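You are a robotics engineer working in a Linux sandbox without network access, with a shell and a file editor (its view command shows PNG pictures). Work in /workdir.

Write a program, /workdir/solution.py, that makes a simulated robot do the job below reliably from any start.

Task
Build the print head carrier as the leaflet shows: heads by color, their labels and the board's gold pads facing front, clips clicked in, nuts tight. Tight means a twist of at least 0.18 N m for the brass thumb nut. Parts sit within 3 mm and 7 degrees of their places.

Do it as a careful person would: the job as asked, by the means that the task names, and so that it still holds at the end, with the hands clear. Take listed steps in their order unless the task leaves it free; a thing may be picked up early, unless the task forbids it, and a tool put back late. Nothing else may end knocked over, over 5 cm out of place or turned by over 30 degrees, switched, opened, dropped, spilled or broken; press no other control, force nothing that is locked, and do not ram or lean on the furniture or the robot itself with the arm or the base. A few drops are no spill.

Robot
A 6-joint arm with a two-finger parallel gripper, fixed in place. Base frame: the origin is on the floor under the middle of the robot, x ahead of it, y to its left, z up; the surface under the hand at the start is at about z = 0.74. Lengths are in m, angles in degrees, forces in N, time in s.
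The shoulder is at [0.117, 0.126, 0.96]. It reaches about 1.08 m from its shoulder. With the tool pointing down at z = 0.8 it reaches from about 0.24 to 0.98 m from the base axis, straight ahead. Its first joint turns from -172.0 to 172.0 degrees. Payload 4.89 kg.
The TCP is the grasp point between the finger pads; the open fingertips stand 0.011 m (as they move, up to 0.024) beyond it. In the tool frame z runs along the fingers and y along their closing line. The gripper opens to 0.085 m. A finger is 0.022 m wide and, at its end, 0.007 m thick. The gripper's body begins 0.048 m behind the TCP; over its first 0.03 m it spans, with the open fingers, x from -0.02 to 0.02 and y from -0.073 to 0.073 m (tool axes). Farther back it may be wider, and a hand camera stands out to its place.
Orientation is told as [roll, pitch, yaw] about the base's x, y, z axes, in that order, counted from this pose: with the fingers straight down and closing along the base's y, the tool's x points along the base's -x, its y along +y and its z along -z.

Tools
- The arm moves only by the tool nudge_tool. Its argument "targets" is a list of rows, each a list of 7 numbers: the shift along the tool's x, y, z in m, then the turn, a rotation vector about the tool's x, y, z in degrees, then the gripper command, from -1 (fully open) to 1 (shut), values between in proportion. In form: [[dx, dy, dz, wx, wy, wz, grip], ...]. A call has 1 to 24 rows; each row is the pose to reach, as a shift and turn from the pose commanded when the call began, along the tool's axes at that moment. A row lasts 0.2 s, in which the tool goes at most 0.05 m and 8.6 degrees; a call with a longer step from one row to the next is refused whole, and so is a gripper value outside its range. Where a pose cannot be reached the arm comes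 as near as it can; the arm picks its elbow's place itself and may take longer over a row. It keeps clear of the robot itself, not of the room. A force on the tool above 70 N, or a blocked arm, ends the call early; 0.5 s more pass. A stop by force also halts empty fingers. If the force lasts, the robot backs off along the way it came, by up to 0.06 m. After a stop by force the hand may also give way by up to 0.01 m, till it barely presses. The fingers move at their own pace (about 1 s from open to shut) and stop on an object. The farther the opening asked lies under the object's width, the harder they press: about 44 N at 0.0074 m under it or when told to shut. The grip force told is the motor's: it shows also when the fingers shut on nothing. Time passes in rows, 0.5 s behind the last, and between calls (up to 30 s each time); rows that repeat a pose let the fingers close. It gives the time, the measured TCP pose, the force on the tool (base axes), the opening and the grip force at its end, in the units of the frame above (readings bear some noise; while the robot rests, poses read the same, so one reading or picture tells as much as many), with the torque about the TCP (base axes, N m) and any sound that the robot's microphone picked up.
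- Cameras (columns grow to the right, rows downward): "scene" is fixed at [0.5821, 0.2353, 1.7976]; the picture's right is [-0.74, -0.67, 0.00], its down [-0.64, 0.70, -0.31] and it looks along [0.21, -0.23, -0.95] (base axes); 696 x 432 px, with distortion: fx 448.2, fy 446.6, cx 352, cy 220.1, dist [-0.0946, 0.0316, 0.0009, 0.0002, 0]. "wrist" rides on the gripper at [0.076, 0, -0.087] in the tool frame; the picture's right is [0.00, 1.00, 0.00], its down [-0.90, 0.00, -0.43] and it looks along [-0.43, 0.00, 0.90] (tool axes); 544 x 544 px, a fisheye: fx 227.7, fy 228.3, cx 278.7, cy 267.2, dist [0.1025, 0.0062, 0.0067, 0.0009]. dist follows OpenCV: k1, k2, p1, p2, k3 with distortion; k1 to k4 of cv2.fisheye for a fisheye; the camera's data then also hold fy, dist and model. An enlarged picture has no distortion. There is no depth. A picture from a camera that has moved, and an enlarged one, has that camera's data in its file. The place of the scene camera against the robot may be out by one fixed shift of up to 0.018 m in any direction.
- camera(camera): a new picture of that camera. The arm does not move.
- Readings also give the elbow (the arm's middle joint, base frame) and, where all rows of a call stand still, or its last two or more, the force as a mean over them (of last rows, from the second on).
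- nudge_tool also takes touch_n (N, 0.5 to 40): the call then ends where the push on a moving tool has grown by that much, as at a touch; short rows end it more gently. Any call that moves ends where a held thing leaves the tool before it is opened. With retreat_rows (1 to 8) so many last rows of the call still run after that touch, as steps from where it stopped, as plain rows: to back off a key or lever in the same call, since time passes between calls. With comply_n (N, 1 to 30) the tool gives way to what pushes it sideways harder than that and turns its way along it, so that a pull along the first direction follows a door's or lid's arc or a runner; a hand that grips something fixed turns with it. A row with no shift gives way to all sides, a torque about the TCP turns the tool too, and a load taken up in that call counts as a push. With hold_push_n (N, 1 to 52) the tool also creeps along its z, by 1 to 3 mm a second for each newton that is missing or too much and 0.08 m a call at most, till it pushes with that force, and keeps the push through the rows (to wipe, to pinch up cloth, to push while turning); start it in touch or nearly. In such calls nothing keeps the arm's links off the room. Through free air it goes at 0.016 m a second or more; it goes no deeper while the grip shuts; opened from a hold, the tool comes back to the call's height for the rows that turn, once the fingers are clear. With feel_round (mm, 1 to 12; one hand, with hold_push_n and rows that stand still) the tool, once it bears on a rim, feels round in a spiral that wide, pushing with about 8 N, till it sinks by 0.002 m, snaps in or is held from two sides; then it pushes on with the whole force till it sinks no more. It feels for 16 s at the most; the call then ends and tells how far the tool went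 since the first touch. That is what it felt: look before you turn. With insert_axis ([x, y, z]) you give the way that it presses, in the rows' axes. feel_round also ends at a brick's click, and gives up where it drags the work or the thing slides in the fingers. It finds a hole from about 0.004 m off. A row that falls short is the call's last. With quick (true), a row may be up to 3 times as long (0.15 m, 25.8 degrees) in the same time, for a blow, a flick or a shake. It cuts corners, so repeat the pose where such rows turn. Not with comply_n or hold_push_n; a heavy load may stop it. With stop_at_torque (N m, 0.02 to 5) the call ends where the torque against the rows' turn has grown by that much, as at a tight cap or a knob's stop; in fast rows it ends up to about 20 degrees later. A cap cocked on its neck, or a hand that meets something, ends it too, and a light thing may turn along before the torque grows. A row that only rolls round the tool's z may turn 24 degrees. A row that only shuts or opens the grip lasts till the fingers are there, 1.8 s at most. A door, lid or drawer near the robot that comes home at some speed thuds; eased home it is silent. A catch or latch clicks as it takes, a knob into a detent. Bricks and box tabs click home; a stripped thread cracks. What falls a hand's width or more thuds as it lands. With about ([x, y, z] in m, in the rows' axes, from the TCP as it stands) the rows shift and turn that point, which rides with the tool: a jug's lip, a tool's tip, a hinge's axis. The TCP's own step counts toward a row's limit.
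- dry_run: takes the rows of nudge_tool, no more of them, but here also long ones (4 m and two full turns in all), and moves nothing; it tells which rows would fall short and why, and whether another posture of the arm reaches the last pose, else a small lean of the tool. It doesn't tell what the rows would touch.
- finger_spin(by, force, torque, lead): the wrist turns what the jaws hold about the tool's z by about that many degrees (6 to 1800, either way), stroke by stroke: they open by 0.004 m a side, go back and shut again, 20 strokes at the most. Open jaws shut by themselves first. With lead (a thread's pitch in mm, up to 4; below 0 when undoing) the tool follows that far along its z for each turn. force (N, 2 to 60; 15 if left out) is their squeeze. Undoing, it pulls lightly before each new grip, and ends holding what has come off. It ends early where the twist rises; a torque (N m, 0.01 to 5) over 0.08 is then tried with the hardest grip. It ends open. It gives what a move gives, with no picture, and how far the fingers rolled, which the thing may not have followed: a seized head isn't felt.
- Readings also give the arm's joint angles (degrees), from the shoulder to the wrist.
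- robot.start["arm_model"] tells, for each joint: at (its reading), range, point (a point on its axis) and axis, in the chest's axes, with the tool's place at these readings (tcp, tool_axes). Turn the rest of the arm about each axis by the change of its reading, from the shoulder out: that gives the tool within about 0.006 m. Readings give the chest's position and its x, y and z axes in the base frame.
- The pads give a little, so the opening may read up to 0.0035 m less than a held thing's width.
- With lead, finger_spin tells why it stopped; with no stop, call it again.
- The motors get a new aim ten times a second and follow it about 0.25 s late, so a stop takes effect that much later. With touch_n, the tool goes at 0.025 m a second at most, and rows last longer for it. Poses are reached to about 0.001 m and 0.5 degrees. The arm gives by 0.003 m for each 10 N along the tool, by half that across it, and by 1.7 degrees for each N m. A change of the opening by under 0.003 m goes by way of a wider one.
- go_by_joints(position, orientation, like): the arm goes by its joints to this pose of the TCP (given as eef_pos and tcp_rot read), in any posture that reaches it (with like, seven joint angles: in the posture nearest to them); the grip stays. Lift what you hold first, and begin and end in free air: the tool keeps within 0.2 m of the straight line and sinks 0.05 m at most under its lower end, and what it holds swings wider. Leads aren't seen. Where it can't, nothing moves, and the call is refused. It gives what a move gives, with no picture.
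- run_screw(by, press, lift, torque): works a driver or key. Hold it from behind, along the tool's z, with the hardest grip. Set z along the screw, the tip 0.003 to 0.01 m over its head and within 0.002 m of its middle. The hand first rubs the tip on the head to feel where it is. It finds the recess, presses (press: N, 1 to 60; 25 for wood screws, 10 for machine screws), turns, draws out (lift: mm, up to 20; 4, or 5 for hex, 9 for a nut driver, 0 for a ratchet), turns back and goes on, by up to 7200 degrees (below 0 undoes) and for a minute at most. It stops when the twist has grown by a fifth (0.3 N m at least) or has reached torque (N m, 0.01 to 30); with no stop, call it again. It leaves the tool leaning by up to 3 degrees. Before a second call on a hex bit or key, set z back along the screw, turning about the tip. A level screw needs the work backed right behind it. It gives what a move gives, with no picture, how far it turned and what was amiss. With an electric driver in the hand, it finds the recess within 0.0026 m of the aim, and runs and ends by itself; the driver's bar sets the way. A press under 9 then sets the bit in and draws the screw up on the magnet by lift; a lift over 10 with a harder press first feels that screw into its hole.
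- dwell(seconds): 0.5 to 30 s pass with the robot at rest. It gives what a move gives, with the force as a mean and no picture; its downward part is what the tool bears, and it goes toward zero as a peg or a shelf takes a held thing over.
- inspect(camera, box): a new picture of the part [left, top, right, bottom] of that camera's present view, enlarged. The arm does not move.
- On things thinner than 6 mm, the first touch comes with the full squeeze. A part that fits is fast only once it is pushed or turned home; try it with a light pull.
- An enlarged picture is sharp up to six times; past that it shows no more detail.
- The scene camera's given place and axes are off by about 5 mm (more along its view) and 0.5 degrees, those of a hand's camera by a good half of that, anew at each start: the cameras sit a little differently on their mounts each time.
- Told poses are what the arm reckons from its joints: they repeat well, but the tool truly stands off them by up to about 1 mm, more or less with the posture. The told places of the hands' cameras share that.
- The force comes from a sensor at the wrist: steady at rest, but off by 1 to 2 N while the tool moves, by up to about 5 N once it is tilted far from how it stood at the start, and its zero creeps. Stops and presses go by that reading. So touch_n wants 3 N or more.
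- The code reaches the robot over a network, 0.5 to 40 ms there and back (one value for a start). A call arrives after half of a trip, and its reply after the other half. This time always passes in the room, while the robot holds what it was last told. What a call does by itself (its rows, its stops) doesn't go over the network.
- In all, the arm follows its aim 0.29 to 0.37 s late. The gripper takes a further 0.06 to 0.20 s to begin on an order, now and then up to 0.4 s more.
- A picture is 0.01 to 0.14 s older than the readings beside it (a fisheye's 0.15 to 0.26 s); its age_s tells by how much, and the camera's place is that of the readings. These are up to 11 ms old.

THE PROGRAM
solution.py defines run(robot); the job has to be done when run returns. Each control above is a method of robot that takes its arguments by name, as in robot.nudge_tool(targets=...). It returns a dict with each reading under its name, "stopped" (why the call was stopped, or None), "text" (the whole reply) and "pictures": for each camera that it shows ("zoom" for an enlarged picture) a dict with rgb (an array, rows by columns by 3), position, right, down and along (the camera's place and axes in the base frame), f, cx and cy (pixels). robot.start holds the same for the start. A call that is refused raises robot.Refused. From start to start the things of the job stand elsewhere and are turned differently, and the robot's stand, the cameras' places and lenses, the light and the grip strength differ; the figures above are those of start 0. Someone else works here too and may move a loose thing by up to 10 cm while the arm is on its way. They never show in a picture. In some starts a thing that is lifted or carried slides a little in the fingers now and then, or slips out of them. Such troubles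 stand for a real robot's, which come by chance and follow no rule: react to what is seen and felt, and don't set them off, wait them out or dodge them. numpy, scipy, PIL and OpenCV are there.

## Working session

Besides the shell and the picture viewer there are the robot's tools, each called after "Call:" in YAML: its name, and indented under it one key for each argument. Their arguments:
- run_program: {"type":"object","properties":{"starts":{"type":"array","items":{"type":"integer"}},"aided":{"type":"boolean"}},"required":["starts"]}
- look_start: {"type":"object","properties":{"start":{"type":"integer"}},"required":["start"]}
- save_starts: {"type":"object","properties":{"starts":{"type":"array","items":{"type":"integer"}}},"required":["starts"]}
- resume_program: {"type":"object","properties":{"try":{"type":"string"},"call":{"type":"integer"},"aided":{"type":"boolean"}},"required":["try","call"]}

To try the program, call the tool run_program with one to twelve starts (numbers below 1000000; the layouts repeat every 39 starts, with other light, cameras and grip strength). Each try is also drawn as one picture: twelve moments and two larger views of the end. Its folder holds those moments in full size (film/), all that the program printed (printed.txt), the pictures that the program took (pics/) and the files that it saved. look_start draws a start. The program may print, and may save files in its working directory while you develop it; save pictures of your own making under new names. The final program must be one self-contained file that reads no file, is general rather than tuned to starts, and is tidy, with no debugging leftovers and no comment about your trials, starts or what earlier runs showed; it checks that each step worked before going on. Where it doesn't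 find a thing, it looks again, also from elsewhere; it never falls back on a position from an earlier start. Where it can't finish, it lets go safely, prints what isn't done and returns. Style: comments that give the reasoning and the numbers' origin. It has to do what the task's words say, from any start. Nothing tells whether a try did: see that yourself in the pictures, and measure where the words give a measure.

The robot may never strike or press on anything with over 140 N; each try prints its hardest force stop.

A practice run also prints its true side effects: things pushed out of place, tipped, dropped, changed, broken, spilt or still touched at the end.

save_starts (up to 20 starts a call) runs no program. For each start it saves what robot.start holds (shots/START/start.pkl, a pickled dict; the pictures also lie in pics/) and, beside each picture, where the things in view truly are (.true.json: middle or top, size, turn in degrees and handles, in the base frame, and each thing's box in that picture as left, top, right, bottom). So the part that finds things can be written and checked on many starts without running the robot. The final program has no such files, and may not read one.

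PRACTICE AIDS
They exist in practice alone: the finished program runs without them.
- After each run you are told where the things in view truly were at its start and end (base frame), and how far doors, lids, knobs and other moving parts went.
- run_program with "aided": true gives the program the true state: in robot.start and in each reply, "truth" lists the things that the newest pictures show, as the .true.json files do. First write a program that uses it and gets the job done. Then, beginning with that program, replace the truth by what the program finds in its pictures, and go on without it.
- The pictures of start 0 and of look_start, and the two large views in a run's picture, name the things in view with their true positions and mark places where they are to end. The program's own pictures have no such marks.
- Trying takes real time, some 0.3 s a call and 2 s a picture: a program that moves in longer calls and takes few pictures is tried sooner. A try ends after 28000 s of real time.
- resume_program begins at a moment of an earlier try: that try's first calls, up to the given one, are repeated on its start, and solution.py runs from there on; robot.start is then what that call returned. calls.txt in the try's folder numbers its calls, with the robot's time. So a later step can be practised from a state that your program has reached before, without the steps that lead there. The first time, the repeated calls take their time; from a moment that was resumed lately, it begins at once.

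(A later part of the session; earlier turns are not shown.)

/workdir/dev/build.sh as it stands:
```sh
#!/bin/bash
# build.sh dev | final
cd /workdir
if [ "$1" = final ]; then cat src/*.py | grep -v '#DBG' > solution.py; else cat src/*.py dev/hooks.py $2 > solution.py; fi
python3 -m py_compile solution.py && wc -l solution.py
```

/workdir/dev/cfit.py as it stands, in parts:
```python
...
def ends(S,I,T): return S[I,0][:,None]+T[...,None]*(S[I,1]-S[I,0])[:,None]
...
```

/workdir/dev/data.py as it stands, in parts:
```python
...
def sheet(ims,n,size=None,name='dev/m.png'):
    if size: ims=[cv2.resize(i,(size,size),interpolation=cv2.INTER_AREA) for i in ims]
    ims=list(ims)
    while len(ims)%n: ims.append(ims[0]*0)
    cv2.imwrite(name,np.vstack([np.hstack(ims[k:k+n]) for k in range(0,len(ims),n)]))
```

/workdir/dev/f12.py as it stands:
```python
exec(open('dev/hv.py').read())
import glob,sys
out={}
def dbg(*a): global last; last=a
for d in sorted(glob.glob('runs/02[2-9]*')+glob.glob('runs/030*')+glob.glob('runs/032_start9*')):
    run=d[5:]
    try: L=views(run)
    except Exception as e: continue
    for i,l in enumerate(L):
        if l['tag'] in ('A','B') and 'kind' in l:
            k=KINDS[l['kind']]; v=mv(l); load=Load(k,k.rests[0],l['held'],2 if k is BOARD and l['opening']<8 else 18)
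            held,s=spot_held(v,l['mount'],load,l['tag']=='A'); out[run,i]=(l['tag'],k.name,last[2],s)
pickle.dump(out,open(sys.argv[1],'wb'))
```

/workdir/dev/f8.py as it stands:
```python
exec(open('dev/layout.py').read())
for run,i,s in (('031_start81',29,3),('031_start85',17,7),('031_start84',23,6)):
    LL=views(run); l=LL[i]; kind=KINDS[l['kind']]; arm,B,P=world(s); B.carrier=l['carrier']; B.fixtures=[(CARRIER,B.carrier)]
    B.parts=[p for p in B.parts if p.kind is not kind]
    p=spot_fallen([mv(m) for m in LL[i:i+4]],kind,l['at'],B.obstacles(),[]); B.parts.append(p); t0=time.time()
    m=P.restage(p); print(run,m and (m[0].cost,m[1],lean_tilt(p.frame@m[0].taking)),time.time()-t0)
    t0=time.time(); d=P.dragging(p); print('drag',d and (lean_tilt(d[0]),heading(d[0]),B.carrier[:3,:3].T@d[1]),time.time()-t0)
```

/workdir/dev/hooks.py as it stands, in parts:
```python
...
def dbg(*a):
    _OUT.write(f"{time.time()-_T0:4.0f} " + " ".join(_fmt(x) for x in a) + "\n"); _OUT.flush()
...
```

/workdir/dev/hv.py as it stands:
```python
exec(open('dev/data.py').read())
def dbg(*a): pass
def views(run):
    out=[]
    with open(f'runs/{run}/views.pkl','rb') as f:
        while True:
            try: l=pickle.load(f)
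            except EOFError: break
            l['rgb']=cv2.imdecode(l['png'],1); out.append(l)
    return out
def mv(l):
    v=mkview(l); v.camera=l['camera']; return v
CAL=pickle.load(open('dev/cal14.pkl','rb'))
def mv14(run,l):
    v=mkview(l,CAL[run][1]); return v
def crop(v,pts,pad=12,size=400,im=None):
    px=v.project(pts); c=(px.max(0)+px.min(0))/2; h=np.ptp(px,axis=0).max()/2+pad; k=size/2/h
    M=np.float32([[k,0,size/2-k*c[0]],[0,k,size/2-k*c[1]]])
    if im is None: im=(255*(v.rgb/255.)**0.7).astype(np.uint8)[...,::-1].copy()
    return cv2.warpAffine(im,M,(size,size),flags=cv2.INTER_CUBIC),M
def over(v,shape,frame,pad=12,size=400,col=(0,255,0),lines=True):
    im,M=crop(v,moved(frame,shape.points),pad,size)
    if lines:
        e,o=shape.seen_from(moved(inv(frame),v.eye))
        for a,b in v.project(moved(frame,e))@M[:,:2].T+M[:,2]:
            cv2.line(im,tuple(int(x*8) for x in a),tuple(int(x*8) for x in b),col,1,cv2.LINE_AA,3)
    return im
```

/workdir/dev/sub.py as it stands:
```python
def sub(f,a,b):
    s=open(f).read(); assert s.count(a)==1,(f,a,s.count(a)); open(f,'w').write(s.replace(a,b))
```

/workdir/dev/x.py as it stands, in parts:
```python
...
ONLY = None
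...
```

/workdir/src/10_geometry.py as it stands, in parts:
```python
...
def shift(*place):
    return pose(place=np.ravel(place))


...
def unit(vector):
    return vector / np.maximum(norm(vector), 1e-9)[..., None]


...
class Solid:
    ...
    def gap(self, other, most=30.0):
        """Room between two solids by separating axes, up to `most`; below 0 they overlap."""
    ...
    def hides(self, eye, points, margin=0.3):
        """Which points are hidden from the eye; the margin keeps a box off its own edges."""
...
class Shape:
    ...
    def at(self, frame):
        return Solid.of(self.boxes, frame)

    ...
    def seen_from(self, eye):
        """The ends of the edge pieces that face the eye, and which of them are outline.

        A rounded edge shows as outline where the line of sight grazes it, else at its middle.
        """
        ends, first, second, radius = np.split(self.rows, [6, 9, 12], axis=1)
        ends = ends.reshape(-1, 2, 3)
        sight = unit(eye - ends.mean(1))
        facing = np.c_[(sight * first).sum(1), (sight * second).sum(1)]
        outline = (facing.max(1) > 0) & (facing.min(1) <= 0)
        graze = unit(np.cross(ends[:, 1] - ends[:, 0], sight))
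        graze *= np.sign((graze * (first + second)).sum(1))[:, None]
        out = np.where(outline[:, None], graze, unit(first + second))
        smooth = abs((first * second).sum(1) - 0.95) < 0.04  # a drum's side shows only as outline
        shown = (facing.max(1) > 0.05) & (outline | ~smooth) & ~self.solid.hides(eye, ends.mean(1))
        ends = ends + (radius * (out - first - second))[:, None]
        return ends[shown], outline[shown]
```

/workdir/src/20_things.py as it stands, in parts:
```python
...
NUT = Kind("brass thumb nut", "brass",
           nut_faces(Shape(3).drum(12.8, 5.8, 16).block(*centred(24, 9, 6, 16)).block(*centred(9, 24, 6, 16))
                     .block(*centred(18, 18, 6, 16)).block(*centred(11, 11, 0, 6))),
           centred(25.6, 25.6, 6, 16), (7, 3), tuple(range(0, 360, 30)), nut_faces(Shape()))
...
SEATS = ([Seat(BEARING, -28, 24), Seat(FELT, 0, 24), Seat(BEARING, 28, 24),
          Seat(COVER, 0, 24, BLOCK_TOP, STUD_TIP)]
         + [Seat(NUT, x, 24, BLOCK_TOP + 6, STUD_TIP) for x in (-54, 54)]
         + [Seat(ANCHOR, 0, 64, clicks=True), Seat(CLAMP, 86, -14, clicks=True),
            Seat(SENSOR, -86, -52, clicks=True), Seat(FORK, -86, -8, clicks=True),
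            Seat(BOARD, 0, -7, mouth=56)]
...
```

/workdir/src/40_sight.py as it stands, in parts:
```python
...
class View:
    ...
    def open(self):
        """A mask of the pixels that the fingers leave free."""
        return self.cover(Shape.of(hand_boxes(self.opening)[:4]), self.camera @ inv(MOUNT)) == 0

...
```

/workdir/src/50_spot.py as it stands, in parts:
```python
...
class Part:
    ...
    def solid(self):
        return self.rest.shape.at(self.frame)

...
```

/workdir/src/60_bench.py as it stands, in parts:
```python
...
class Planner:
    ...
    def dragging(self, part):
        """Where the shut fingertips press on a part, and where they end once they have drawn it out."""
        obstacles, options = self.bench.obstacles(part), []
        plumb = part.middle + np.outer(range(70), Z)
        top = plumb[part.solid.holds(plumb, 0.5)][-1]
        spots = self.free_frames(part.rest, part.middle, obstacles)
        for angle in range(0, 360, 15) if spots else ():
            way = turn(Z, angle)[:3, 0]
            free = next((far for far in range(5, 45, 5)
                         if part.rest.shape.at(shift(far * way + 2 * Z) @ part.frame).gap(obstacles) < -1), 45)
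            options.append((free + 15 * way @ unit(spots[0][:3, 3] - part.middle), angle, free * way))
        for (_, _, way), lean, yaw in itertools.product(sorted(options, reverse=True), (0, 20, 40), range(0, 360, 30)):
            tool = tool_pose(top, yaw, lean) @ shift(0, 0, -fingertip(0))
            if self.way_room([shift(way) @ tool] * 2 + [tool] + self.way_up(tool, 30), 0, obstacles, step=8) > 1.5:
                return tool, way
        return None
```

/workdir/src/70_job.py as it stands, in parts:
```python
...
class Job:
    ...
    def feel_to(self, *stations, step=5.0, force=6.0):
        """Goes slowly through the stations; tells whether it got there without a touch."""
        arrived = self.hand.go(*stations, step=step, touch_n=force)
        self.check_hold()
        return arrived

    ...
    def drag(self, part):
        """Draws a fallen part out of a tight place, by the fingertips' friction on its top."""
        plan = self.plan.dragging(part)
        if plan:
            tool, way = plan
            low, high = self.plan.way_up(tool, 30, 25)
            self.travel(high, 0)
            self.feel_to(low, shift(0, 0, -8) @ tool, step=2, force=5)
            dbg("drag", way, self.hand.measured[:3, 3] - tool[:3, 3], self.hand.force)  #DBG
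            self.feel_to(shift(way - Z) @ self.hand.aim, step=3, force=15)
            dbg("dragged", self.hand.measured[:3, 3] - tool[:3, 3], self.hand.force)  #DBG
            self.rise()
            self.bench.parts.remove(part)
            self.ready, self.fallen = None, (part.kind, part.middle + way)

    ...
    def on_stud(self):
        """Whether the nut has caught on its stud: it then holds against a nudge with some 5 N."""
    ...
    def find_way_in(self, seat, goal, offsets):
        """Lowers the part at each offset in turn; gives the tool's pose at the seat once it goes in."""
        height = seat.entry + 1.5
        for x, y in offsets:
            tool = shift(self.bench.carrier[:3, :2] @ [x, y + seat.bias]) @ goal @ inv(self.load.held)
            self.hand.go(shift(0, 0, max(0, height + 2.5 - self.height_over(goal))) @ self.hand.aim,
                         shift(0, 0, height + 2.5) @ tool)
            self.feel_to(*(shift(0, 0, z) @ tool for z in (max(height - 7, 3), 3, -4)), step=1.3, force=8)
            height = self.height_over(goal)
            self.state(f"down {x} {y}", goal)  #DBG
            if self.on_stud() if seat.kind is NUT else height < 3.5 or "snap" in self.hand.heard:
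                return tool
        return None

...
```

```bash
cd /workdir && python3 - <<'E'
exec(open('dev/sub.py').read())
sub('src/10_geometry.py','''        outline = (facing.max(1) > 0) & (facing.min(1) <= 0)
''','''        outline = facing.min(1) <= 0.05  # a face that is seen nearly edge-on doesn't show
''')
E
python3 dev/f12.py dev/new12.pkl; cat > dev/f13.py <<'E'
import pickle,numpy as np,sys
np.set_printoptions(precision=2,suppress=True,linewidth=200)
a,b=(pickle.load(open(f,'rb')) for f in sys.argv[1:3])
print(len(a), np.mean([v[3] for v in a.values()]), np.mean([v[3] for v in b.values()]))
for k in a:
    d=abs(a[k][2]-b[k][2]).max()
    if d>0.4 or b[k][3]<0.6 or (b[k][0]=='A' and abs(b[k][2][0])>1.5) or (b[k][0]=='B' and abs(b[k][2][0])>0.6): print(k,a[k][:2],a[k][2],round(a[k][3],2),'->',b[k][2],round(b[k][3],2))
E
python3 dev/f13.py dev/old12.pkl dev/new12.pkl
```

```text
381 0.9449940629480706 0.9412901099715614
('022_start40', 81) ('A', 'contact board') [0.1  0.36 0.01 0.03 0.03 0.1 ] 0.89 -> [ 2.6   0.63  0.    0.04 -0.   -0.4 ] 0.86
('024_start45', 16) ('A', 'contact board') [-0.26 -0.31  0.03 -0.01  0.07 -0.1 ] 0.98 -> [ 0.21 -0.4  -0.11  0.   -0.01  0.25] 0.81
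('026_start50', 21) ('B', 'contact board') [-1.18 -0.07  1.51 -0.22  0.82  0.18] 0.95 -> [-1.18 -0.07  1.51 -0.22  0.82  0.18] 0.95
('026_start52', 21) ('B', 'contact board') [-0.62  0.04  1.45 -0.23 -0.33  0.11] 1.0 -> [ 0.03 -0.07  0.32 -0.01  0.48  0.04] 0.72
('027_start53', 23) ('A', 'rod bearing') [-0.56  0.04 -0.1   0.01  0.07 -0.01] 0.5 -> [-0.56  0.04 -0.1   0.01  0.07 -0.01] 0.5
('027_start53', 25) ('A', 'rod bearing') [-0.44  0.   -0.01  0.01  0.03 -0.02] 0.5 -> [-0.44  0.   -0.01  0.01  0.03 -0.02] 0.5
('027_start53', 27) ('A', 'rod bearing') [-0.56 -0.01 -0.01  0.01  0.03 -0.02] 0.5 -> [-0.56 -0.01 -0.01  0.01  0.03 -0.02] 0.5
('027_start53', 29) ('A', 'rod bearing') [-0.17  0.01 -0.04 -0.    0.    0.  ] 0.5 -> [-0.17  0.01 -0.04 -0.    0.    0.  ] 0.5
('027_start53', 85) ('A', 'oil felt') [ 0.61 -0.01 -0.25 -0.01 -0.13  0.01] 0.49 -> [ 0.61 -0.01 -0.25 -0.01 -0.13  0.01] 0.49
('027_start54', 58) ('A', 'rod bearing') [-2.84  0.05 -0.08 -0.    0.01  0.  ] 0.42 -> [-2.84  0.05 -0.08 -0.    0.01  0.  ] 0.42
('027_start54', 83) ('A', 'brass thumb nut') [ 0.21  0.21 -0.04  0.    0.05  0.  ] 0.85 -> [-0.38  0.4  -0.09 -0.   -0.05  0.03] 0.83
('027_start54', 91) ('A', 'brass thumb nut') [ 2.49  0.16  0.15  0.01  0.04 -0.  ] 0.81 -> [ 2.49  0.16  0.15  0.01  0.04 -0.  ] 0.81
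('027_start54', 94) ('A', 'brass thumb nut') [ 1.96  0.11  0.01 -0.03  0.02 -0.  ] 0.6 -> [ 1.97  0.11  0.01 -0.03  0.02  0.01] 0.62
('027_start54', 100) ('A', 'brass thumb nut') [ 3.14 -0.1   0.1   0.02  0.01  0.  ] 0.48 -> [ 2.78  0.26  0.1   0.01 -0.02  0.02] 0.48
('027_start54', 101) ('B', 'brass thumb nut') [-0.03  0.3   4.41  0.01  1.22 -0.  ] 0.92 -> [ 0.07  0.17  5.66  0.02  0.53 -0.01] 0.92
('028_start55', 100) ('A', 'latch bar') [-2.19  0.04  0.06  0.02 -0.04 -0.12] 0.9 -> [-2.19  0.04  0.06  0.02 -0.04 -0.12] 0.9
('028_start56', 59) ('A', 'line sensor') [-2.13  0.06 -0.35 -0.   -0.13 -0.02] 0.74 -> [-2.13  0.06 -0.35 -0.   -0.13 -0.02] 0.74
('028_start56', 123) ('A', 'black print head') [-1.54  0.01  0.17 -0.04  0.01  0.04] 1.0 -> [-1.54  0.01  0.17 -0.04  0.01  0.04] 1.0
('029_start58', 19) ('A', 'rod bearing') [-0.08  0.02 -0.04  0.01  0.08  0.01] 0.5 -> [-0.08  0.02 -0.04  0.01  0.08  0.01] 0.5
('029_start58', 22) ('A', 'rod bearing') [ 0.64  0.01 -0.15 -0.02 -0.03  0.01] 0.5 -> [ 0.64  0.01 -0.15 -0.02 -0.03  0.01] 0.5
('029_start58', 35) ('A', 'oil felt') [-0.52  0.   -0.05  0.01  0.04 -0.01] 0.5 -> [-0.52  0.   -0.05  0.01  0.04 -0.01] 0.5
('030_start47', 57) ('A', 'cable clamp') [-0.56  0.37  0.1   0.07  0.01  0.13] 0.46 -> [-0.56  0.37  0.1   0.07  0.01  0.13] 0.46
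('030_start47', 73) ('B', 'contact board') [ 1.35  0.03 -1.81  0.11  0.65 -0.14] 1.0 -> [ 1.35  0.03 -1.81  0.11  0.65 -0.14] 1.0
('030_start47', 98) ('A', 'latch bar') [-1.77  0.16  0.51  0.01  0.52  0.14] 0.99 -> [-1.77  0.16  0.51  0.01  0.52  0.14] 0.99
('030_start47', 99) ('B', 'latch bar') [ 1.66 -0.03  1.21 -0.    1.25  0.03] 1.0 -> [ 1.66 -0.03  1.21 -0.    1.25  0.03] 1.0
('030_start48', 21) ('A', 'oil felt') [-1.64  0.   -0.31  0.   -0.04 -0.  ] 0.48 -> [-1.64  0.   -0.31  0.   -0.04 -0.  ] 0.48
('030_start48', 28) ('A', 'rod bearing') [-2.37  0.07 -0.13  0.01  0.06 -0.  ] 1.0 -> [-2.37  0.07 -0.13  0.01  0.06 -0.  ] 1.0
('030_start48', 38) ('A', 'brass thumb nut') [-0.06 -0.16  0.03  0.03  0.01  0.  ] 0.75 -> [0.61 0.14 0.03 0.01 0.   0.02] 0.75
('030_start48', 39) ('B', 'brass thumb nut') [ 0.1  -0.12  0.07  0.06  0.02  0.  ] 0.95 -> [-0.11  0.07  0.55 -0.01  0.77  0.02] 0.96
('030_start48', 43) ('A', 'brass thumb nut') [-0.88 -0.1  -0.01  0.02  0.05 -0.  ] 0.85 -> [-1.47  0.1  -0.04 -0.01 -0.07  0.03] 0.72
('030_start48', 48) ('A', 'belt anchor') [-1.74  0.09 -0.17  0.05 -0.05  0.03] 1.0 -> [-1.74  0.09 -0.17  0.05 -0.05  0.03] 1.0
('032_start90', 92) ('A', 'latch bar') [-0.51  0.07  0.19  0.02 -0.08  0.04] 0.56 -> [-0.51  0.07  0.19  0.02 -0.08  0.04] 0.56
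('032_start91', 45) ('B', 'brass thumb nut') [-0.02  0.14 -0.09  0.02 -0.03 -0.  ] 0.98 -> [ 0.07  0.06 -0.07  0.01 -1.17  0.01] 0.97
('032_start93', 39) ('B', 'brass thumb nut') [ 0.12  0.03  0.8  -0.01  1.15  0.  ] 0.96 -> [ 0.07 -0.03  0.01 -0.   -0.02 -0.03] 0.87
('032_start93', 48) ('B', 'brass thumb nut') [-0.07  0.12  0.01 -0.01  1.24  0.  ] 0.92 -> [-0.05  0.12  0.06  0.01  0.03 -0.02] 0.92
('032_start93', 52) ('A', 'belt anchor') [-2.84  0.41 -0.09 -0.04 -0.06  0.07] 0.59 -> [-2.84  0.41 -0.09 -0.04 -0.06  0.07] 0.59
('032_start93', 75) ('A', 'contact board') [-1.73  0.6  -0.07  0.02 -0.02 -0.22] 0.94 -> [-1.89  0.71  0.01  0.05 -0.03 -0.25] 0.91
('032_start93', 76) ('B', 'contact board') [ 0.1   0.17 -0.04 -0.22  0.    0.2 ] 0.81 -> [ 1.37  0.1  -1.81  0.09  0.27 -0.42] 0.86
('032_start93', 78) ('B', 'contact board') [ 1.44 -0.15  1.79  0.   -0.08 -0.52] 0.73 -> [ 0.02 -0.07  3.06 -0.01  0.35 -0.62] 0.8
('032_start93', 83) ('B', 'contact board') [-0.02  0.03  0.01 -0.    0.03  0.1 ] 1.0 -> [ 0.05  0.24 -0.01 -0.05  0.02 -0.69] 0.85
('032_start94', 37) ('B', 'brass thumb nut') [-0.1   0.1   0.27  0.02  0.88 -0.  ] 0.97 -> [ 0.01  0.14  0.08 -0.    0.03  0.  ] 0.93
('032_start94', 43) ('A', 'brass thumb nut') [-0.    0.1  -0.01  0.01 -0.    0.  ] 0.98 -> [-0.75  0.11 -0.11 -0.   -0.05 -0.  ] 0.96
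('032_start94', 68) ('A', 'contact board') [-0.68  0.09 -0.01  0.39  0.03 -0.25] 0.61 -> [-0.69  0.09 -0.01  0.38  0.03 -0.24] 0.59
('032_start94', 93) ('A', 'latch bar') [-1.59  0.54  0.16  0.04  0.12 -0.08] 0.87 -> [ 0.33  0.55 -0.08  0.02 -0.13 -0.08] 0.9
('032_start94', 95) ('A', 'latch bar') [ 4.32  0.07  0.07  0.   -0.01 -0.02] 0.93 -> [-0.41  0.07 -0.02  0.   -0.13 -0.03] 0.83
('032_start94', 96) ('B', 'latch bar') [ 0.06 -0.05 -0.01 -0.    0.   -0.01] 1.0 -> [-4.05 -0.06 -0.44 -0.   -0.22  0.01] 1.0
('032_start94', 98) ('B', 'latch bar') [ 0.04 -0.01  0.   -0.    0.01 -0.04] 0.99 -> [-4.11 -0.02 -0.43 -0.   -0.21 -0.01] 1.0
```

```bash
cd /workdir && grep -n -A62 "===== contact" runs/032_start93/dbg.txt | sed -E 's/stopped in row ([0-9]+).*/r\1/' | cut -c1-150 | grep -v pic | head -60; grep -h -A14 "===== contact" runs/02[6-9]*/dbg.txt runs/030*/dbg.txt runs/032_start9[014]/dbg.txt | grep -E "down|in hand|direct" | sed -E 's/stopped in row ([0-9]+).*/r\1/' | cut -c1-120
```

```text
195:1099 ===== contact board 959.80
197-1103 examine contact board [[0.85 0 [ 0.03 0.73 0. 179.49 0. ]]]
198-1103 oriented [[0 0.85 -0.16] [0 0.85 0.60]]
199-1103 direct 25.44 16.00
200-1115 gripped 2.00 2.40 29.40 [ 0.11 0.85 -2.25 -0.07 -0.14 -0.26] [ 0.7 -0.3 2.5]
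202-1116 in hand A [-1.73 0.6 -0.07 0.02 -0.02 -0.22] 0.94
204-1128 in hand B [ 0.1 0.17 -0.04 -0.22 0. 0.2 ] 0.81
205-1136 bias [-0.34 0.31 -0.45] [-0.36 0.37 -0.18]
207-1136 seat [ 0.29 -0.15 -0.21] 0.71 told-aim [-0.4 0.05 0.19 0.12 -0.02 0.04]
208-1144 down 0 0 off [1.08 0.2 4.13] F [ 1.1 -0.5 0.9] [-0.03 0.08 0.00] 2.40 r11
209-1148 down 0.0 -0.7 off [ 0.98 -0.6 4.43] F [ 0.3 -2.8 0.2] [-0.01 0.09 0.00] 2.40 r9
210-1152 down 0.0 0.7 off [0.76 0.58 4.43] F [ 0.3 -2.6 1. ] [-0.12 0.14 0.02] 2.40 r8
211-1155 down 0.7 0.0 off [0.54 0.18 4.34] F [ 0.7 -0.5 1. ] [-0.05 0.07 0.02] 2.40 r8
212-1159 down -0.7 0.0 off [0.86 0.38 4.43] F [-0.5 -3.1 -0.3] [-0.05 0.07 0.00] 2.40 r7
213-1163 down 0.0 -1.5 off [ 0.75 -0.62 4.54] F [ 0.8 -2.9 0.6] [-0.03 0.15 0.03] 2.40 r9
214-1167 down 0.0 1.5 off [0.65 0.98 4.54] F [-0.9 -3.5 0.9] [-0.07 0.02 0.00] 2.40 r7
215-1171 down 1.5 0.0 off [0.72 0.68 4.25] F [1.2 0. 0.4] [0.08 0.15 0.04] 2.40 r9
216-1174 down -1.5 0.0 off [0.98 0.91 4.43] F [-0.1 -2.6 -0.5] [-0.10 0.07 0.01] 2.40 r9
218-1182 in hand B [ 1.44 -0.15 1.79 0. -0.08 -0.52] 0.73
220-1189 seat [-0.25 -0.17 0.06] 0.88 told-aim [-0.34 0.42 -0.1 0.08 0.06 0.03]
221-1195 down 0 0 off [-1.06 0.82 20.09] F [1.7 1.6 1.2] [0.07 0.14 0.04] 2.40 r18
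222-1199 down 0.0 -0.7 off [-0.36 -0.18 20.08] F [1.5 0.4 0.3] [-0.02 0.13 0.04] 2.40 r8
223-1202 down 0.0 0.7 off [-0.26 1.12 19.98] F [1.2 0.4 0.5] [0.00 0.10 0.02] 2.40 r8
224-1205 down 0.7 0.0 off [ 0.14 0.54 20.29] F [1.4 0.6 0.6] [-0.02 0.07 0.04] 2.40 r8
225-1209 down -0.7 0.0 off [-0.51 0.4 19.86] F [1. 0.4 0.6] [0.03 0.11 0.02] 2.40 r8
226-1212 down 0.0 -1.5 off [-0.19 -1.49 20.06] F [1.5 0.8 1. ] [-0.02 0.04 0.04] 2.40 r8
227-1215 down 0.0 1.5 off [-0.15 1.62 20.08] F [1.4 0.4 0.4] [0.03 0.13 0.04] 2.40 r8
228-1219 down 1.5 0.0 off [ 1.44 0.62 20.58] F [ 0.9 -0.2 0.6] [0.05 0.04 0.01] 2.40 r7
229-1223 down -1.5 0.0 off [-1.57 0.35 19.79] F [ 0.9 -0.6 0.6] [0.13 0.12 0.02] 2.40 r8
230-1227 down 1.2000000000000002 -1.2000000000000002 off [ 0.65 -0.34 20.29] F [1.4 0.8 0.8] [-0.07 0.10 0.02] 2.40 r7
231-1231 down -1.2000000000000002 1.2000000000000002 off [ 0.1 2. 19.85] F [0.5 0.7 0.4] [-0.01 0.09 0.00] 2.40 r9
232-1234 down 1.2000000000000002 1.2000000000000002 off [ 0.64 1.35 20.29] F [1.4 0.4 0.8] [0.02 0.13 0.03] 2.40 r7
233-1238 down -1.2000000000000002 -1.2000000000000002 off [-0.44 -1.31 19.88] F [1.3 0.1 0.4] [0.04 0.05 0.00] 2.40 r8
234-1241 down 0.0 -2.8 off [ 0.18 -2.41 19.87] F [1.4 0. 0.5] [0.06 0.10 0.04] 2.40 r7
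235-1245 down 0.0 2.8 off [-0.28 2.96 20.3 ] F [ 1.2 -0.1 0.3] [0.08 0.11 0.03] 2.40 r8
236-1248 down 2.8 0.0 off [ 2.41 0.45 20.66] F [1.3 0.4 0.5] [0.03 0.10 0.03] 2.40 r8
237-1251 down -2.8 0.0 off [-1.95 0.27 19.67] F [0.7 0.3 0.5] [-0.01 0.08 0.00] 2.40 r8
238-1255 SETBACK the contact board didn't go in
239-1270 set down [ 0.22 0.02 -2.23 -0.11 0.21 0.07] [ 0.5 -0.5 0.8] r6
242-1286 examine contact board [[0.89 0 [ -0.64 1.67 0. -179.97 0. ]]]
243-1286 oriented [[0 0.89 -0.21] [0 0.89 0.59]]
244-1286 direct 3.61 16.00
245-1296 gripped 2.00 2.40 29.20 [-0.14 0.15 -0.13 -0.02 -0.3 0.13] [ 0.6 -0.3 -0.4]
247-1297 in hand A [-0.5 0.4 -0.01 0.07 0.09 0.16] 1.00
249-1306 in hand B [-0.02 0.03 0.01 -0. 0.03 0.1 ] 1.00
251-1314 seat [-0.18 -0.11 0.21] 0.84 told-aim [-0.14 -0.07 -0.01 0.1 -0.12 0.16]
252-1323 down 0 0 off [0.06 0.74 5.79] F [1. 0. 0.8] [-0.06 0.08 0.01] 2.40 r10
253-1327 down 0.0 -0.7 off [-0.02 -0.36 5.57] F [1.5 0.1 0.3] [0.01 0.08 0.01] 2.40 r9
254-1331 down 0.0 0.7 off [-0.13 0.63 5.78] F [ 0.1 -0.4 0.2] [-0.01 0.04 -0.02] 2.40 r9
255-1335 down 0.7 0.0 off [0.47 0.73 5.58] F [0.4 0.8 0.6] [-0.07 0.07 0.00] 2.40 r9
256-1339 down -0.7 0.0 off [-0.13 0.24 5.68] F [0.8 0. 0.6] [0.04 0.18 0.02] 2.40 r9
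257-1343 down 0.0 -1.5 off [-0.12 -0.87 5.67] F [1. 0.4 0.1] [-0.03 0.04 0.04] 2.40 r9
 104 direct 3.61 16.00
 121 in hand A [ 0.08 0.11 0. -0. 0.04 0.2 ] 0.95
 102 direct 3.61 16.00
 120 in hand A [ 0.21 -0.02 0.02 -0.16 0.01 0.15] 0.99
1222 direct 1.14 58.00
1239 in hand A [-0.8 -0.11 0.44 0.09 0.03 -0.14] 1.00
1364 direct 1.14 58.00
1380 in hand A [-0.67 0.27 -0.01 0.04 0.18 0.08] 0.99
1247 direct 3.61 16.00
1260 in hand A [ 0.41 -0.01 0.02 -0.12 0.02 -0.16] 1.00
1101 direct 19.82 16.00
1114 in hand A [-1.43 0.16 -0.09 -0.27 -0.09 0.19] 0.66
1130 in hand B [ 1.35 0.03 -1.81 0.11 0.65 -0.14] 1.00
1152 down 0 0 off [ 0.3 -0.08 0.16] F [0. 0.7 1.2] [-0.11 0.01 -0.02] 2.40 r14
1089 direct 3.61 16.00
1104 in hand A [-0.28 -0.08 -0.03 0.07 0.02 -0.08] 1.00
1119 in hand B [-0.05 0.13 -0.02 -0.09 0.01 0.03] 1.00
1143 down 0 0 off [ 0.25 -0.38 0.09] F [-0.1 0.3 -0.1] [-0.04 0.01 0.03] 2.40 r14
 971 direct 3.61 16.00
 982 in hand A [-0.47 -0.02 0.03 0.4 0.09 0.25] 0.91
 993 in hand B [-0.02 -0.06 -0.04 -0.22 0.01 -0.05] 0.94
1008 down 0 0 off [ 0.29 -0.38 -0.24] F [-0.4 -0.7 0. ] [0.12 -0.02 -0.03] 2.40 r14
1018 direct 3.61 16.00
1029 in hand A [ 0.9 -0.11 0.06 -0.02 0.06 0.19] 0.98
1039 in hand B [ 0.02 0.02 -0.19 0.01 0.42 0.04] 1.00
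1054 down 0 0 off [-0.15 -0.24 0.31] F [-1. -0.3 1.3] [0.05 -0.02 -0.05] 2.50 r14
1010 direct 16.82 16.00
1022 in hand A [-0.68 0.09 -0.01 0.39 0.03 -0.25] 0.61
1036 in hand B [ 0.1 -0.12 -1.48 -0.39 0.29 0.14] 0.95
1052 down 0 0 off [-0.28 -0.21 0.19] F [ 0. -0.2 0.6] [-0.01 0.06 0.00] 2.40 r14
```

```bash
cd /workdir && sed -n 257,300p runs/032_start93/dbg.txt | sed -E 's/stopped in row ([0-9]+).*/r\1/' | cut -c1-150 | head -40; grep -n "pic" runs/032_start93/dbg.txt | sed -n 58,75p; cat > dev/f10.py <<'E'
exec(open('dev/hv.py').read())
ims=[]
L=views('032_start93')
for i in range(74,88):
    l=L[i]; v=mv(l); im=(255*(v.rgb/255.)**0.7).astype(np.uint8)[...,::-1].copy(); im=cv2.resize(im,(400,400)); cv2.putText(im,f"{i} {l['tag']}",(5,20),0,0.6,(0,0,255),2); ims.append(im)
sheet(ims,4)
E
python3 dev/f10.py
```

```text
1343 down 0.0 -1.5 off [-0.12 -0.87 5.67] F [1. 0.4 0.1] [-0.03 0.04 0.04] 2.40 r9
1347 down 0.0 1.5 off [-0.13 0.93 5.67] F [-0.5 -0.1 -0.1] [0.00 0.10 -0.06] 2.40 r8
1351 down 1.5 0.0 off [0.46 0.74 5.89] F [ 0.9 2.4 -0.5] [0.13 0.10 0.00] 2.40 r9
1356 down -1.5 0.0 off [-0.33 0.23 5.67] F [ 0.3 -3. 0.2] [-0.05 0.09 0.02] 2.40 r10
1364  pic 85 B
1365 in hand B [-0.01 0.14 5.81 0.03 0.15 -0.2 ] 0.99
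1372  pic 86 seat
1372 seat [-0.15 -0.18 0.11] 0.82 told-aim [ 0.01 -0.11 -0.23 0.14 -0.01 -0.04]
1381 down 0 0 off [-0.01 0.33 0.07] F [-0.3 0.2 7.2] [0.12 0.12 -0.02] 2.40 None 
1385 bias [-0.25 0.72 -0.21] [-0.36 0.38 -0.18]
1385  pic 87 done
1385 ===== black print head 1229.30
1388  pic 88 look black print head
1390 examine black print head [[0.77 0 [-0.18 0.78 0. -0.97 0. ]]]
1390 oriented [[0 0.77 0.49] [0 0.77 -0.35] [2 0.70 0.12] [2 0.70 -0.19]]
1390 direct 1.14 58.00
1401 gripped 44.00 44.00 34.40 [ 0.42 0.32 -0.15 0.2 0.4 -0.15] [0.5 0.5 0.6]
1402  pic 89 A
1402 in hand A [-0.31 0.39 0.29 0.06 0.01 -0.24] 1.00
1414  pic 90 B
1414 in hand B [-0.04 0.01 0.1 0.01 0.07 -0.12] 1.00
1421  pic 91 seat
1421 seat [0.02 0.14 0.66] 0.62 told-aim [ 0.02 0.11 -0.12 0.01 -0.06 0.15]
1430 down 0 0 off [ 0.88 0.47 -0.04] F [ 1.7 -0.5 7.1] [-0.06 -0.08 -0.01] 44.00 None snap
1432 pushed off [ 0.68 0.74 -1.24] F [ 1.5 -0.4 9.3] [-0.08 -0.02 -0.01] 44.00 None snap
1437  pic 92 done
1437 ===== cyan print head 1279.30
1440  pic 93 look cyan print head
1442 examine cyan print head [[0.90 0 [ 0.64 1.53 0. 179.32 0. ]]]
1442 oriented [[0 0.90 -0.30] [0 0.90 0.55] [2 0.81 0.10] [2 0.81 0.05]]
1442 direct 1.14 58.00
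1451 gripped 44.00 44.00 34.20 [ 0.61 0.27 -0.75 0. 0. 0.03] [0.1 0.2 2.5]
1452  pic 94 A
1452 in hand A [-0.96 0.43 0.12 0.09 -0.1 -0.2 ] 0.92
1460  pic 95 B
1460 in hand B [-0.14 0.1 0.08 0.08 0.08 0.03] 0.93
1467  pic 96 seat
1467 seat [ 0.13 -0.24 0.36] 0.93 told-aim [-0.01 -0.39 0.02 0.1 0.07 -0.02]
1477 down 0 0 off [ 0.34 0.4 -0.25] F [ 1.5 -0.3 7.3] [-0.10 -0.08 0.01] 44.00 None snap
1479 pushed off [ 0.34 1.07 -0.36] F [ 1.1 -0.6 10.9] [-0.05 0.04 0.01] 44.00 None snap
190:1087  pic 72 seat
194:1099  pic 73 done
196:1101  pic 74 look contact board
201:1116  pic 75 A
203:1128  pic 76 B
206:1136  pic 77 seat
217:1182  pic 78 B
219:1189  pic 79 seat
240:1277  pic 80 round
241:1284  pic 81 look contact board
246:1297  pic 82 A
248:1306  pic 83 B
250:1314  pic 84 seat
261:1364  pic 85 B
263:1372  pic 86 seat
267:1385  pic 87 done
269:1388  pic 88 look black print head
274:1402  pic 89 A
```

View /workdir/dev/m.png

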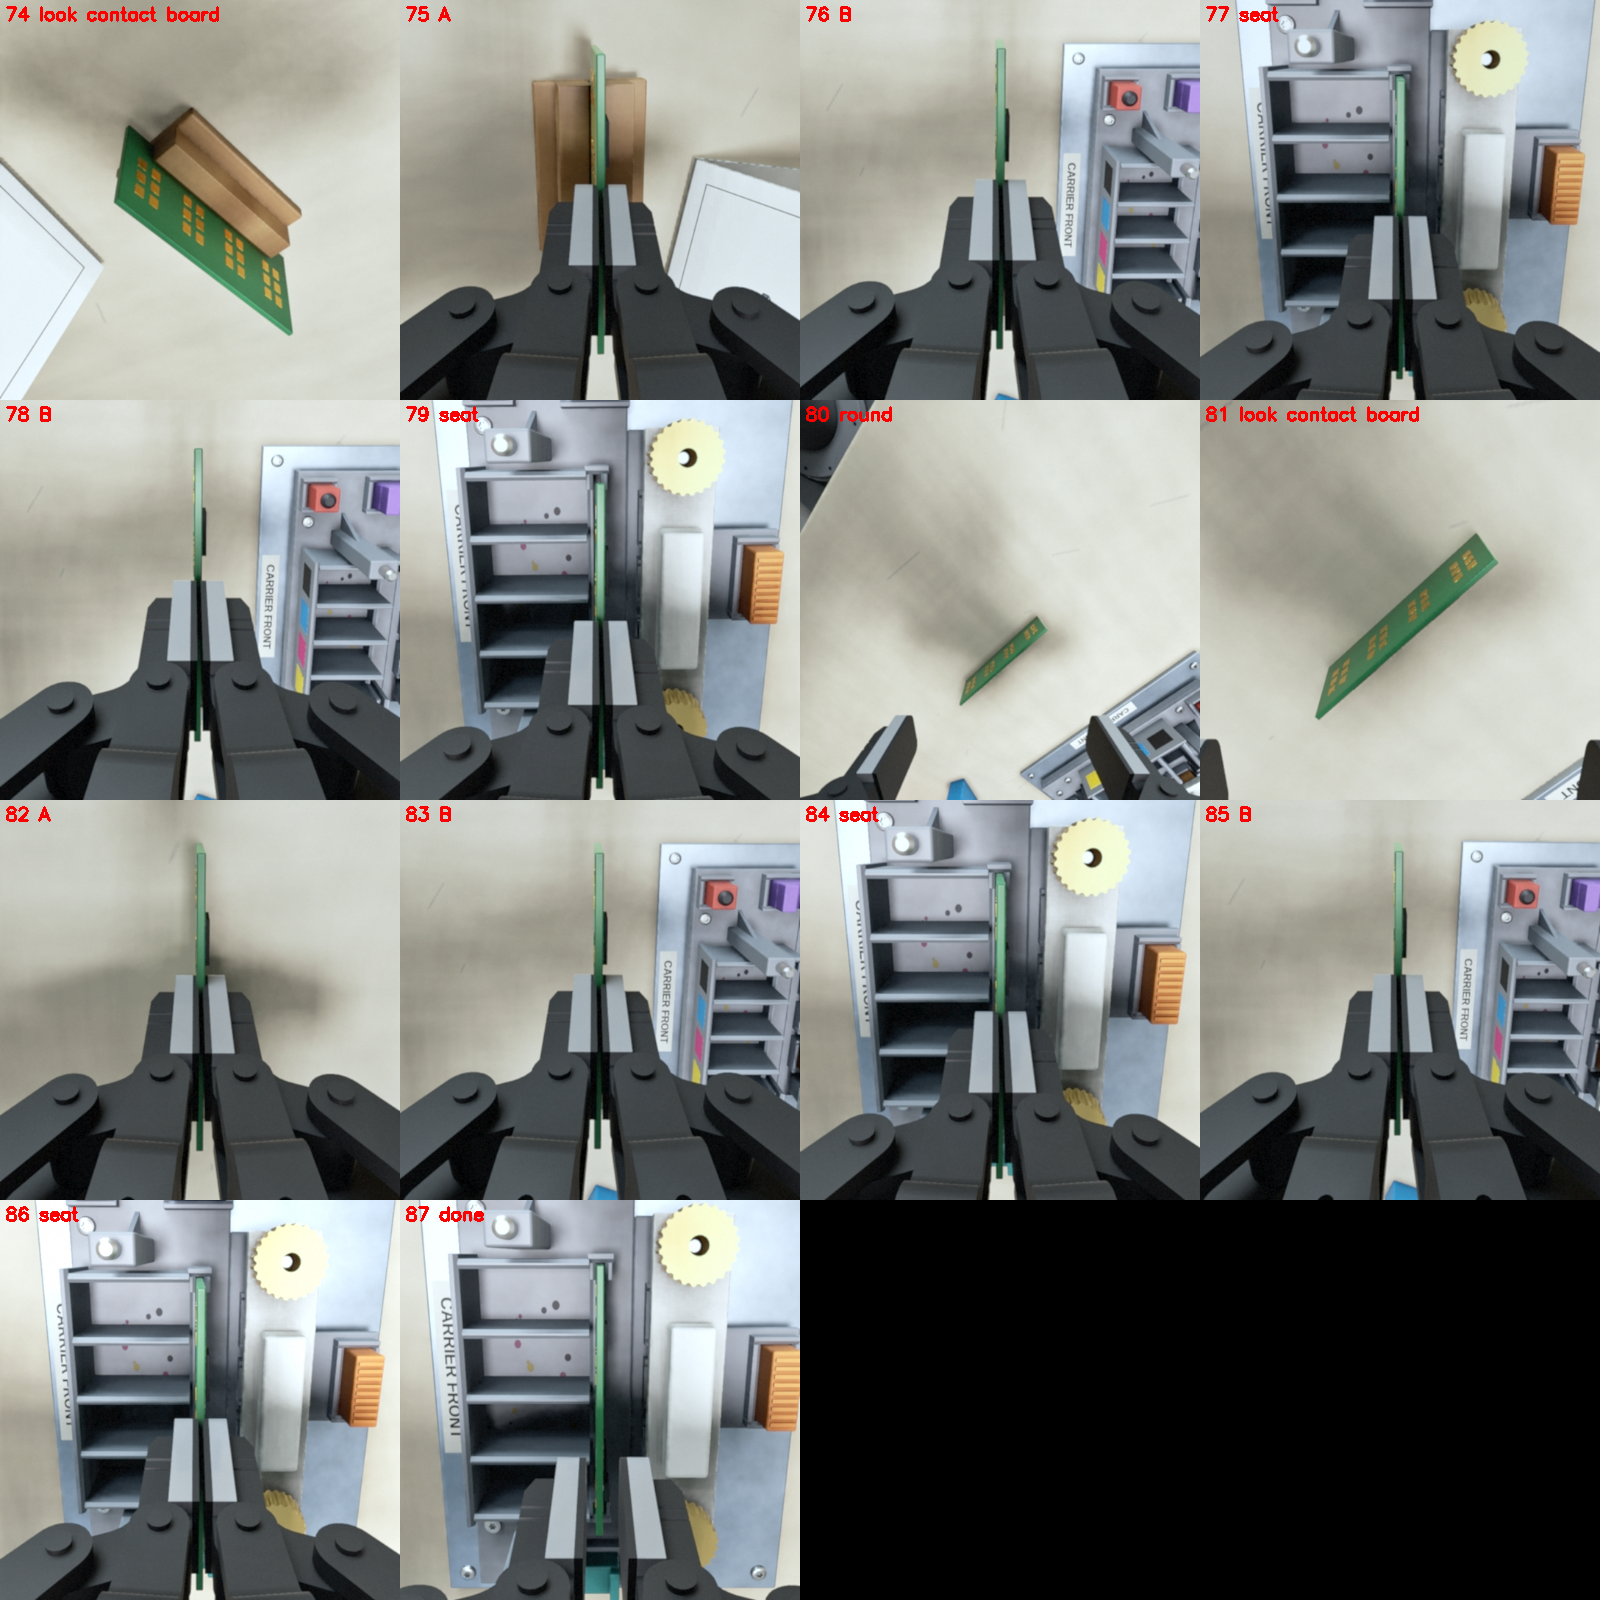

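```bash
cd /workdir && python3 - <<'E'
exec(open('dev/sub.py').read())
sub('src/10_geometry.py','''        outline = facing.min(1) <= 0.05  # a face that is seen nearly edge-on doesn't show
''','''        outline = (facing.max(1) > 0) & (facing.min(1) <= 0)
''')
sub('src/10_geometry.py','''        shown = (facing.max(1) > 0.05) & (outline | ~smooth) & ~self.solid.hides(eye, ends.mean(1))''',
'''        shown = (outline | (facing.max(1) > 0.05) & ~smooth) & ~self.solid.hides(eye, ends.mean(1))''')
E
python3 dev/f12.py dev/new12.pkl; python3 dev/f13.py dev/old12.pkl dev/new12.pkl | grep -vE "0.5 -> .* 0.5$"
```

```text
381 0.9449940629480706 0.9443971699780785
('026_start50', 21) ('B', 'contact board') [-1.18 -0.07  1.51 -0.22  0.82  0.18] 0.95 -> [-1.18 -0.07  1.53  0.05  0.81  0.23] 0.94
('027_start53', 85) ('A', 'oil felt') [ 0.61 -0.01 -0.25 -0.01 -0.13  0.01] 0.49 -> [ 0.61 -0.01 -0.25 -0.01 -0.13  0.01] 0.49
('027_start54', 58) ('A', 'rod bearing') [-2.84  0.05 -0.08 -0.    0.01  0.  ] 0.42 -> [-2.84  0.05 -0.08 -0.    0.01  0.  ] 0.42
('027_start54', 83) ('A', 'brass thumb nut') [ 0.21  0.21 -0.04  0.    0.05  0.  ] 0.85 -> [-0.35  0.24 -0.14  0.   -0.06  0.01] 0.83
('027_start54', 91) ('A', 'brass thumb nut') [ 2.49  0.16  0.15  0.01  0.04 -0.  ] 0.81 -> [ 2.49  0.16  0.15  0.01  0.04 -0.  ] 0.81
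('027_start54', 94) ('A', 'brass thumb nut') [ 1.96  0.11  0.01 -0.03  0.02 -0.  ] 0.6 -> [ 1.96  0.11  0.01 -0.03  0.02 -0.  ] 0.6
('027_start54', 100) ('A', 'brass thumb nut') [ 3.14 -0.1   0.1   0.02  0.01  0.  ] 0.48 -> [ 3.2  -0.28  0.07  0.01  0.01  0.  ] 0.5
('027_start54', 101) ('B', 'brass thumb nut') [-0.03  0.3   4.41  0.01  1.22 -0.  ] 0.92 -> [0.07 0.17 5.67 0.02 0.52 0.  ] 0.92
('028_start55', 100) ('A', 'latch bar') [-2.19  0.04  0.06  0.02 -0.04 -0.12] 0.9 -> [-2.19  0.04  0.06  0.02 -0.04 -0.12] 0.9
('028_start56', 59) ('A', 'line sensor') [-2.13  0.06 -0.35 -0.   -0.13 -0.02] 0.74 -> [-2.13  0.06 -0.35 -0.   -0.13 -0.02] 0.74
('028_start56', 123) ('A', 'black print head') [-1.54  0.01  0.17 -0.04  0.01  0.04] 1.0 -> [-1.54  0.01  0.17 -0.04  0.01  0.04] 1.0
('030_start47', 57) ('A', 'cable clamp') [-0.56  0.37  0.1   0.07  0.01  0.13] 0.46 -> [-0.56  0.37  0.1   0.07  0.01  0.13] 0.46
('030_start47', 73) ('B', 'contact board') [ 1.35  0.03 -1.81  0.11  0.65 -0.14] 1.0 -> [ 1.35  0.03 -1.81  0.11  0.65 -0.14] 1.0
('030_start47', 98) ('A', 'latch bar') [-1.77  0.16  0.51  0.01  0.52  0.14] 0.99 -> [-1.77  0.16  0.51  0.01  0.52  0.14] 0.99
('030_start47', 99) ('B', 'latch bar') [ 1.66 -0.03  1.21 -0.    1.25  0.03] 1.0 -> [ 1.66 -0.03  1.21 -0.    1.25  0.03] 1.0
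('030_start48', 21) ('A', 'oil felt') [-1.64  0.   -0.31  0.   -0.04 -0.  ] 0.48 -> [-1.64  0.   -0.31  0.   -0.04 -0.  ] 0.48
('030_start48', 28) ('A', 'rod bearing') [-2.37  0.07 -0.13  0.01  0.06 -0.  ] 1.0 -> [-2.37  0.07 -0.13  0.01  0.06 -0.  ] 1.0
('030_start48', 48) ('A', 'belt anchor') [-1.74  0.09 -0.17  0.05 -0.05  0.03] 1.0 -> [-1.74  0.09 -0.17  0.05 -0.05  0.03] 1.0
('032_start90', 92) ('A', 'latch bar') [-0.51  0.07  0.19  0.02 -0.08  0.04] 0.56 -> [-0.51  0.07  0.19  0.02 -0.08  0.04] 0.56
('032_start93', 52) ('A', 'belt anchor') [-2.84  0.41 -0.09 -0.04 -0.06  0.07] 0.59 -> [-2.84  0.41 -0.09 -0.04 -0.06  0.07] 0.59
('032_start93', 75) ('A', 'contact board') [-1.73  0.6  -0.07  0.02 -0.02 -0.22] 0.94 -> [-1.88  0.71 -0.01 -0.15  0.01 -0.24] 0.89
('032_start93', 76) ('B', 'contact board') [ 0.1   0.17 -0.04 -0.22  0.    0.2 ] 0.81 -> [ 1.35  0.1  -1.76 -0.46  0.25 -0.25] 0.84
('032_start93', 78) ('B', 'contact board') [ 1.44 -0.15  1.79  0.   -0.08 -0.52] 0.73 -> [-0.05 -0.06  4.8  -0.3  -1.62 -0.46] 0.81
('032_start94', 43) ('A', 'brass thumb nut') [-0.    0.1  -0.01  0.01 -0.    0.  ] 0.98 -> [-0.77 -0.13 -0.04  0.01 -0.04  0.  ] 0.96
('032_start94', 93) ('A', 'latch bar') [-1.59  0.54  0.16  0.04  0.12 -0.08] 0.87 -> [-1.59  0.54  0.16  0.04  0.12 -0.08] 0.87
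('032_start94', 95) ('A', 'latch bar') [ 4.32  0.07  0.07  0.   -0.01 -0.02] 0.93 -> [-0.31  0.07 -0.04  0.   -0.16 -0.03] 0.97
('032_start94', 96) ('B', 'latch bar') [ 0.06 -0.05 -0.01 -0.    0.   -0.01] 1.0 -> [-4.73 -0.06 -0.21 -0.01  0.08  0.01] 1.0
('032_start94', 98) ('B', 'latch bar') [ 0.04 -0.01  0.   -0.    0.01 -0.04] 0.99 -> [-4.78 -0.02 -0.18 -0.    0.06 -0.01] 1.0
```

```bash
cd /workdir && python3 - <<'E'
exec(open('dev/sub.py').read())
sub('src/70_job.py','''            if self.on_stud() if seat.kind is NUT else height < 3.5 or "snap" in self.hand.heard:
                return tool''','''            # Near the bottom of a deep guide it is in, even if it has slid down in the fingers.
            if (self.on_stud() if seat.kind is NUT
                    else height < max(3.5, seat.entry / 4.5) or "snap" in self.hand.heard):
                return tool''')
E
python3 - <<'E'
import glob,re
for d in sorted(glob.glob('/workdir/runs/030*')+glob.glob('/workdir/runs/032_start9*')):
    t=open(d+'/dbg.txt').read().split('=====')[1:]
    print(d[-11:],[ (s.split('\n')[0].split()[-2][:5], s.count(' down ')-s.count('set down')) for s in t if s.count(' down ')-s.count('set down')>1])
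E
grep -A12 "pic 28 A" runs/030_start48/dbg.txt | cut -c1-120 | head -8;  grep -A12 "pic 52 A" runs/032_start93/dbg.txt | cut -c1-120 | head -12
```

```text
030_start47 []
030_start48 []
032_start90 []
032_start91 []
032_start93 [('board', 36)]
032_start94 [('bar', 27)]
 236  pic 28 A
 236 in hand A [-2.37 0.07 -0.13 0.01 0.06 -0. ] 1.00
 246  pic 29 B
 246 in hand B [ 0.03 -0.01 0.05 0.02 -0.03 -0.01] 1.00
 255  pic 30 seat
 255 seat [-0.01 -0.75 0.18] 0.50 told-aim [ 0.19 0.08 -0.4 -0.15 0.01 -0.01]
 260 down 0 0 off [-0.37 0.13 0. ] F [-0.7 0.3 0.1] [-0.06 -0.07 0.04] 19.90 stopped in row 16: the force on the tool ch
 264  pic 31 done
 907  pic 52 A
 907 in hand A [-2.84 0.41 -0.09 -0.04 -0.06 0.07] 0.59
 910 LOST belt anchor [1014.64 -119.51 890.51] 
 912 SETBACK the belt anchor slipped out of the fingers
 915  pic 53 round
 924  pic 54 look belt anchor
 927 examine belt anchor [[0.91 0 [ 0.35 0.66 -0.5 -179.68 0. ]]]
 927 oriented [[0 0.91 0.44] [2 0.82 0.00]]
 927 direct 10.35 46.00
 935 gripped 32.00 32.00 35.10 [-0.05 -0.32 -0.11 -0.12 0. -0.09] [-0.3 0.4 0.4]
 936  pic 55 A
 936 in hand A [-1.34 0.55 -0.07 0.03 0.04 0.04] 0.73
```

```bash
cd /workdir && python3 - <<'E'
exec(open('dev/sub.py').read())
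sub('src/60_bench.py','''            free = next((far for far in range(5, 45, 5)
                         if part.rest.shape.at(shift(far * way + 2 * Z) @ part.frame).gap(obstacles) < -1), 45)
            options.append((free + 15 * way @ unit(spots[0][:3, 3] - part.middle), angle, free * way))
''','''            free = next((far for far in range(15, 45, 5)  # it can ride over a pocket's rim
                         if part.rest.shape.at(shift(far * way + 8 * Z) @ part.frame).gap(obstacles) < -1), 45)
            options.append((free + 15 * way @ unit(spots[0][:3, 3] - part.middle), angle, free * way))
''')
sub('src/70_job.py','''            self.feel_to(shift(way - Z) @ self.hand.aim, step=3, force=15)
''','''            self.feel_to(shift(0, 0, -2.5) @ self.hand.aim, force=15)  # the arm gives 3 mm for 10 N
            self.feel_to(shift(way) @ self.hand.aim, step=3, force=20)
''')
E
python3 dev/f8.py; grep -E "drag|look round|SETBACK" runs/032_start128/dbg.txt | head -20 | cut -c1-150
```

```text
031_start81 None 4.973886251449585
drag ((np.float64(-40.0), np.float64(0.0)), np.float64(-90.00000000000001), array([43.46, 11.68,  0.  ])) 0.32761549949645996
031_start85 None 0.18007564544677734
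drag ((np.float64(0.0), np.float64(0.0)), np.float64(180.0), array([38.95, 22.54,  0.  ])) 0.231475830078125
031_start84 (np.float64(0.5050505050505051), np.float64(58.0), (np.float64(-0.0), np.float64(-2.0))) 2.2165262699127197
drag ((np.float64(0.0), np.float64(0.0)), np.float64(180.0), array([-11.57, -43.49,   0.  ])) 0.08194851875305176
 252 SETBACK the cable clamp slipped out of the fingers
 416 look round cable clamp 0.97 True 0 1.00 [-0.76 -0.76 -0.07 -0.22 0. ]
 545 SETBACK the line sensor slipped out of the fingers
 626 look round line sensor 0.00 False 0 1.00 [-456. -177. -747. -69. 90.]
 900 SETBACK the encoder fork slipped out of the fingers
 974 look round encoder fork 0.75 True 1 0.89 [ -1.13 -0.71 -0.41 0.11 116. ]
 995 drag [-8.66 5. 0. ] [-0.25 0.33 6.31] [-0.2 -0.6 1.8]
 996 dragged [-8.85 5.13 5.11] [-0.3 -1.4 1.7]
 998 SETBACK no way was found to take the encoder fork
1072 look round encoder fork 0.74 True 1 0.88 [ -0.52 -0.46 -0.1 -0.08 116. ]
1094 drag [-8.66 5. 0. ] [0.08 0.66 9.75] [-0.2 -0.9 1. ]
1095 dragged [-8.82 5.16 9.15] [ 0.2 -2.3 1. ]
1097 SETBACK no way was found to take the encoder fork
1177 look round encoder fork 0.70 True 1 0.97 [ -0.83 -0.42 0.89 -0.44 102. ]
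1205 drag [ 0. 15. 0.] [-0.11 0.01 7.56] [-1.2 -2.3 1.7]
1207 dragged [-0.41 15.01 6.66] [ 0. -2.2 1.4]
1209 SETBACK no way was found to take the encoder fork
1278 look round encoder fork 0.75 True 1 0.90 [ -0.52 -0.71 -0.25 -0.28 115. ]
1299 drag [-4.33 2.5 0. ] [ 0.29 -0.29 10.11] [-0.6 -1.6 1.8]
1300 dragged [-4.01 2.21 9.41] [ 0.2 -1.6 2.3]
```

```bash
cd /workdir && (cat dev/drop2.py dev/layouts.txt; cat <<'E'
LIMIT = 3600
def C(only, where, tumble=False, skip=(), **kw): return dict(ONLY=only, TUMBLE=tumble, DROP=lambda seat: None if SEATS.index(seat) in skip else where, **kw)
CONFIG = {11: C([3, 7, 8, 9], 'seat', skip=[3]), 3: C([3, 4, 5], 'seat', skip=[3])}
E
) > dev/x.py && dev/build.sh dev dev/x.py
```

```text
2134 solution.py
```

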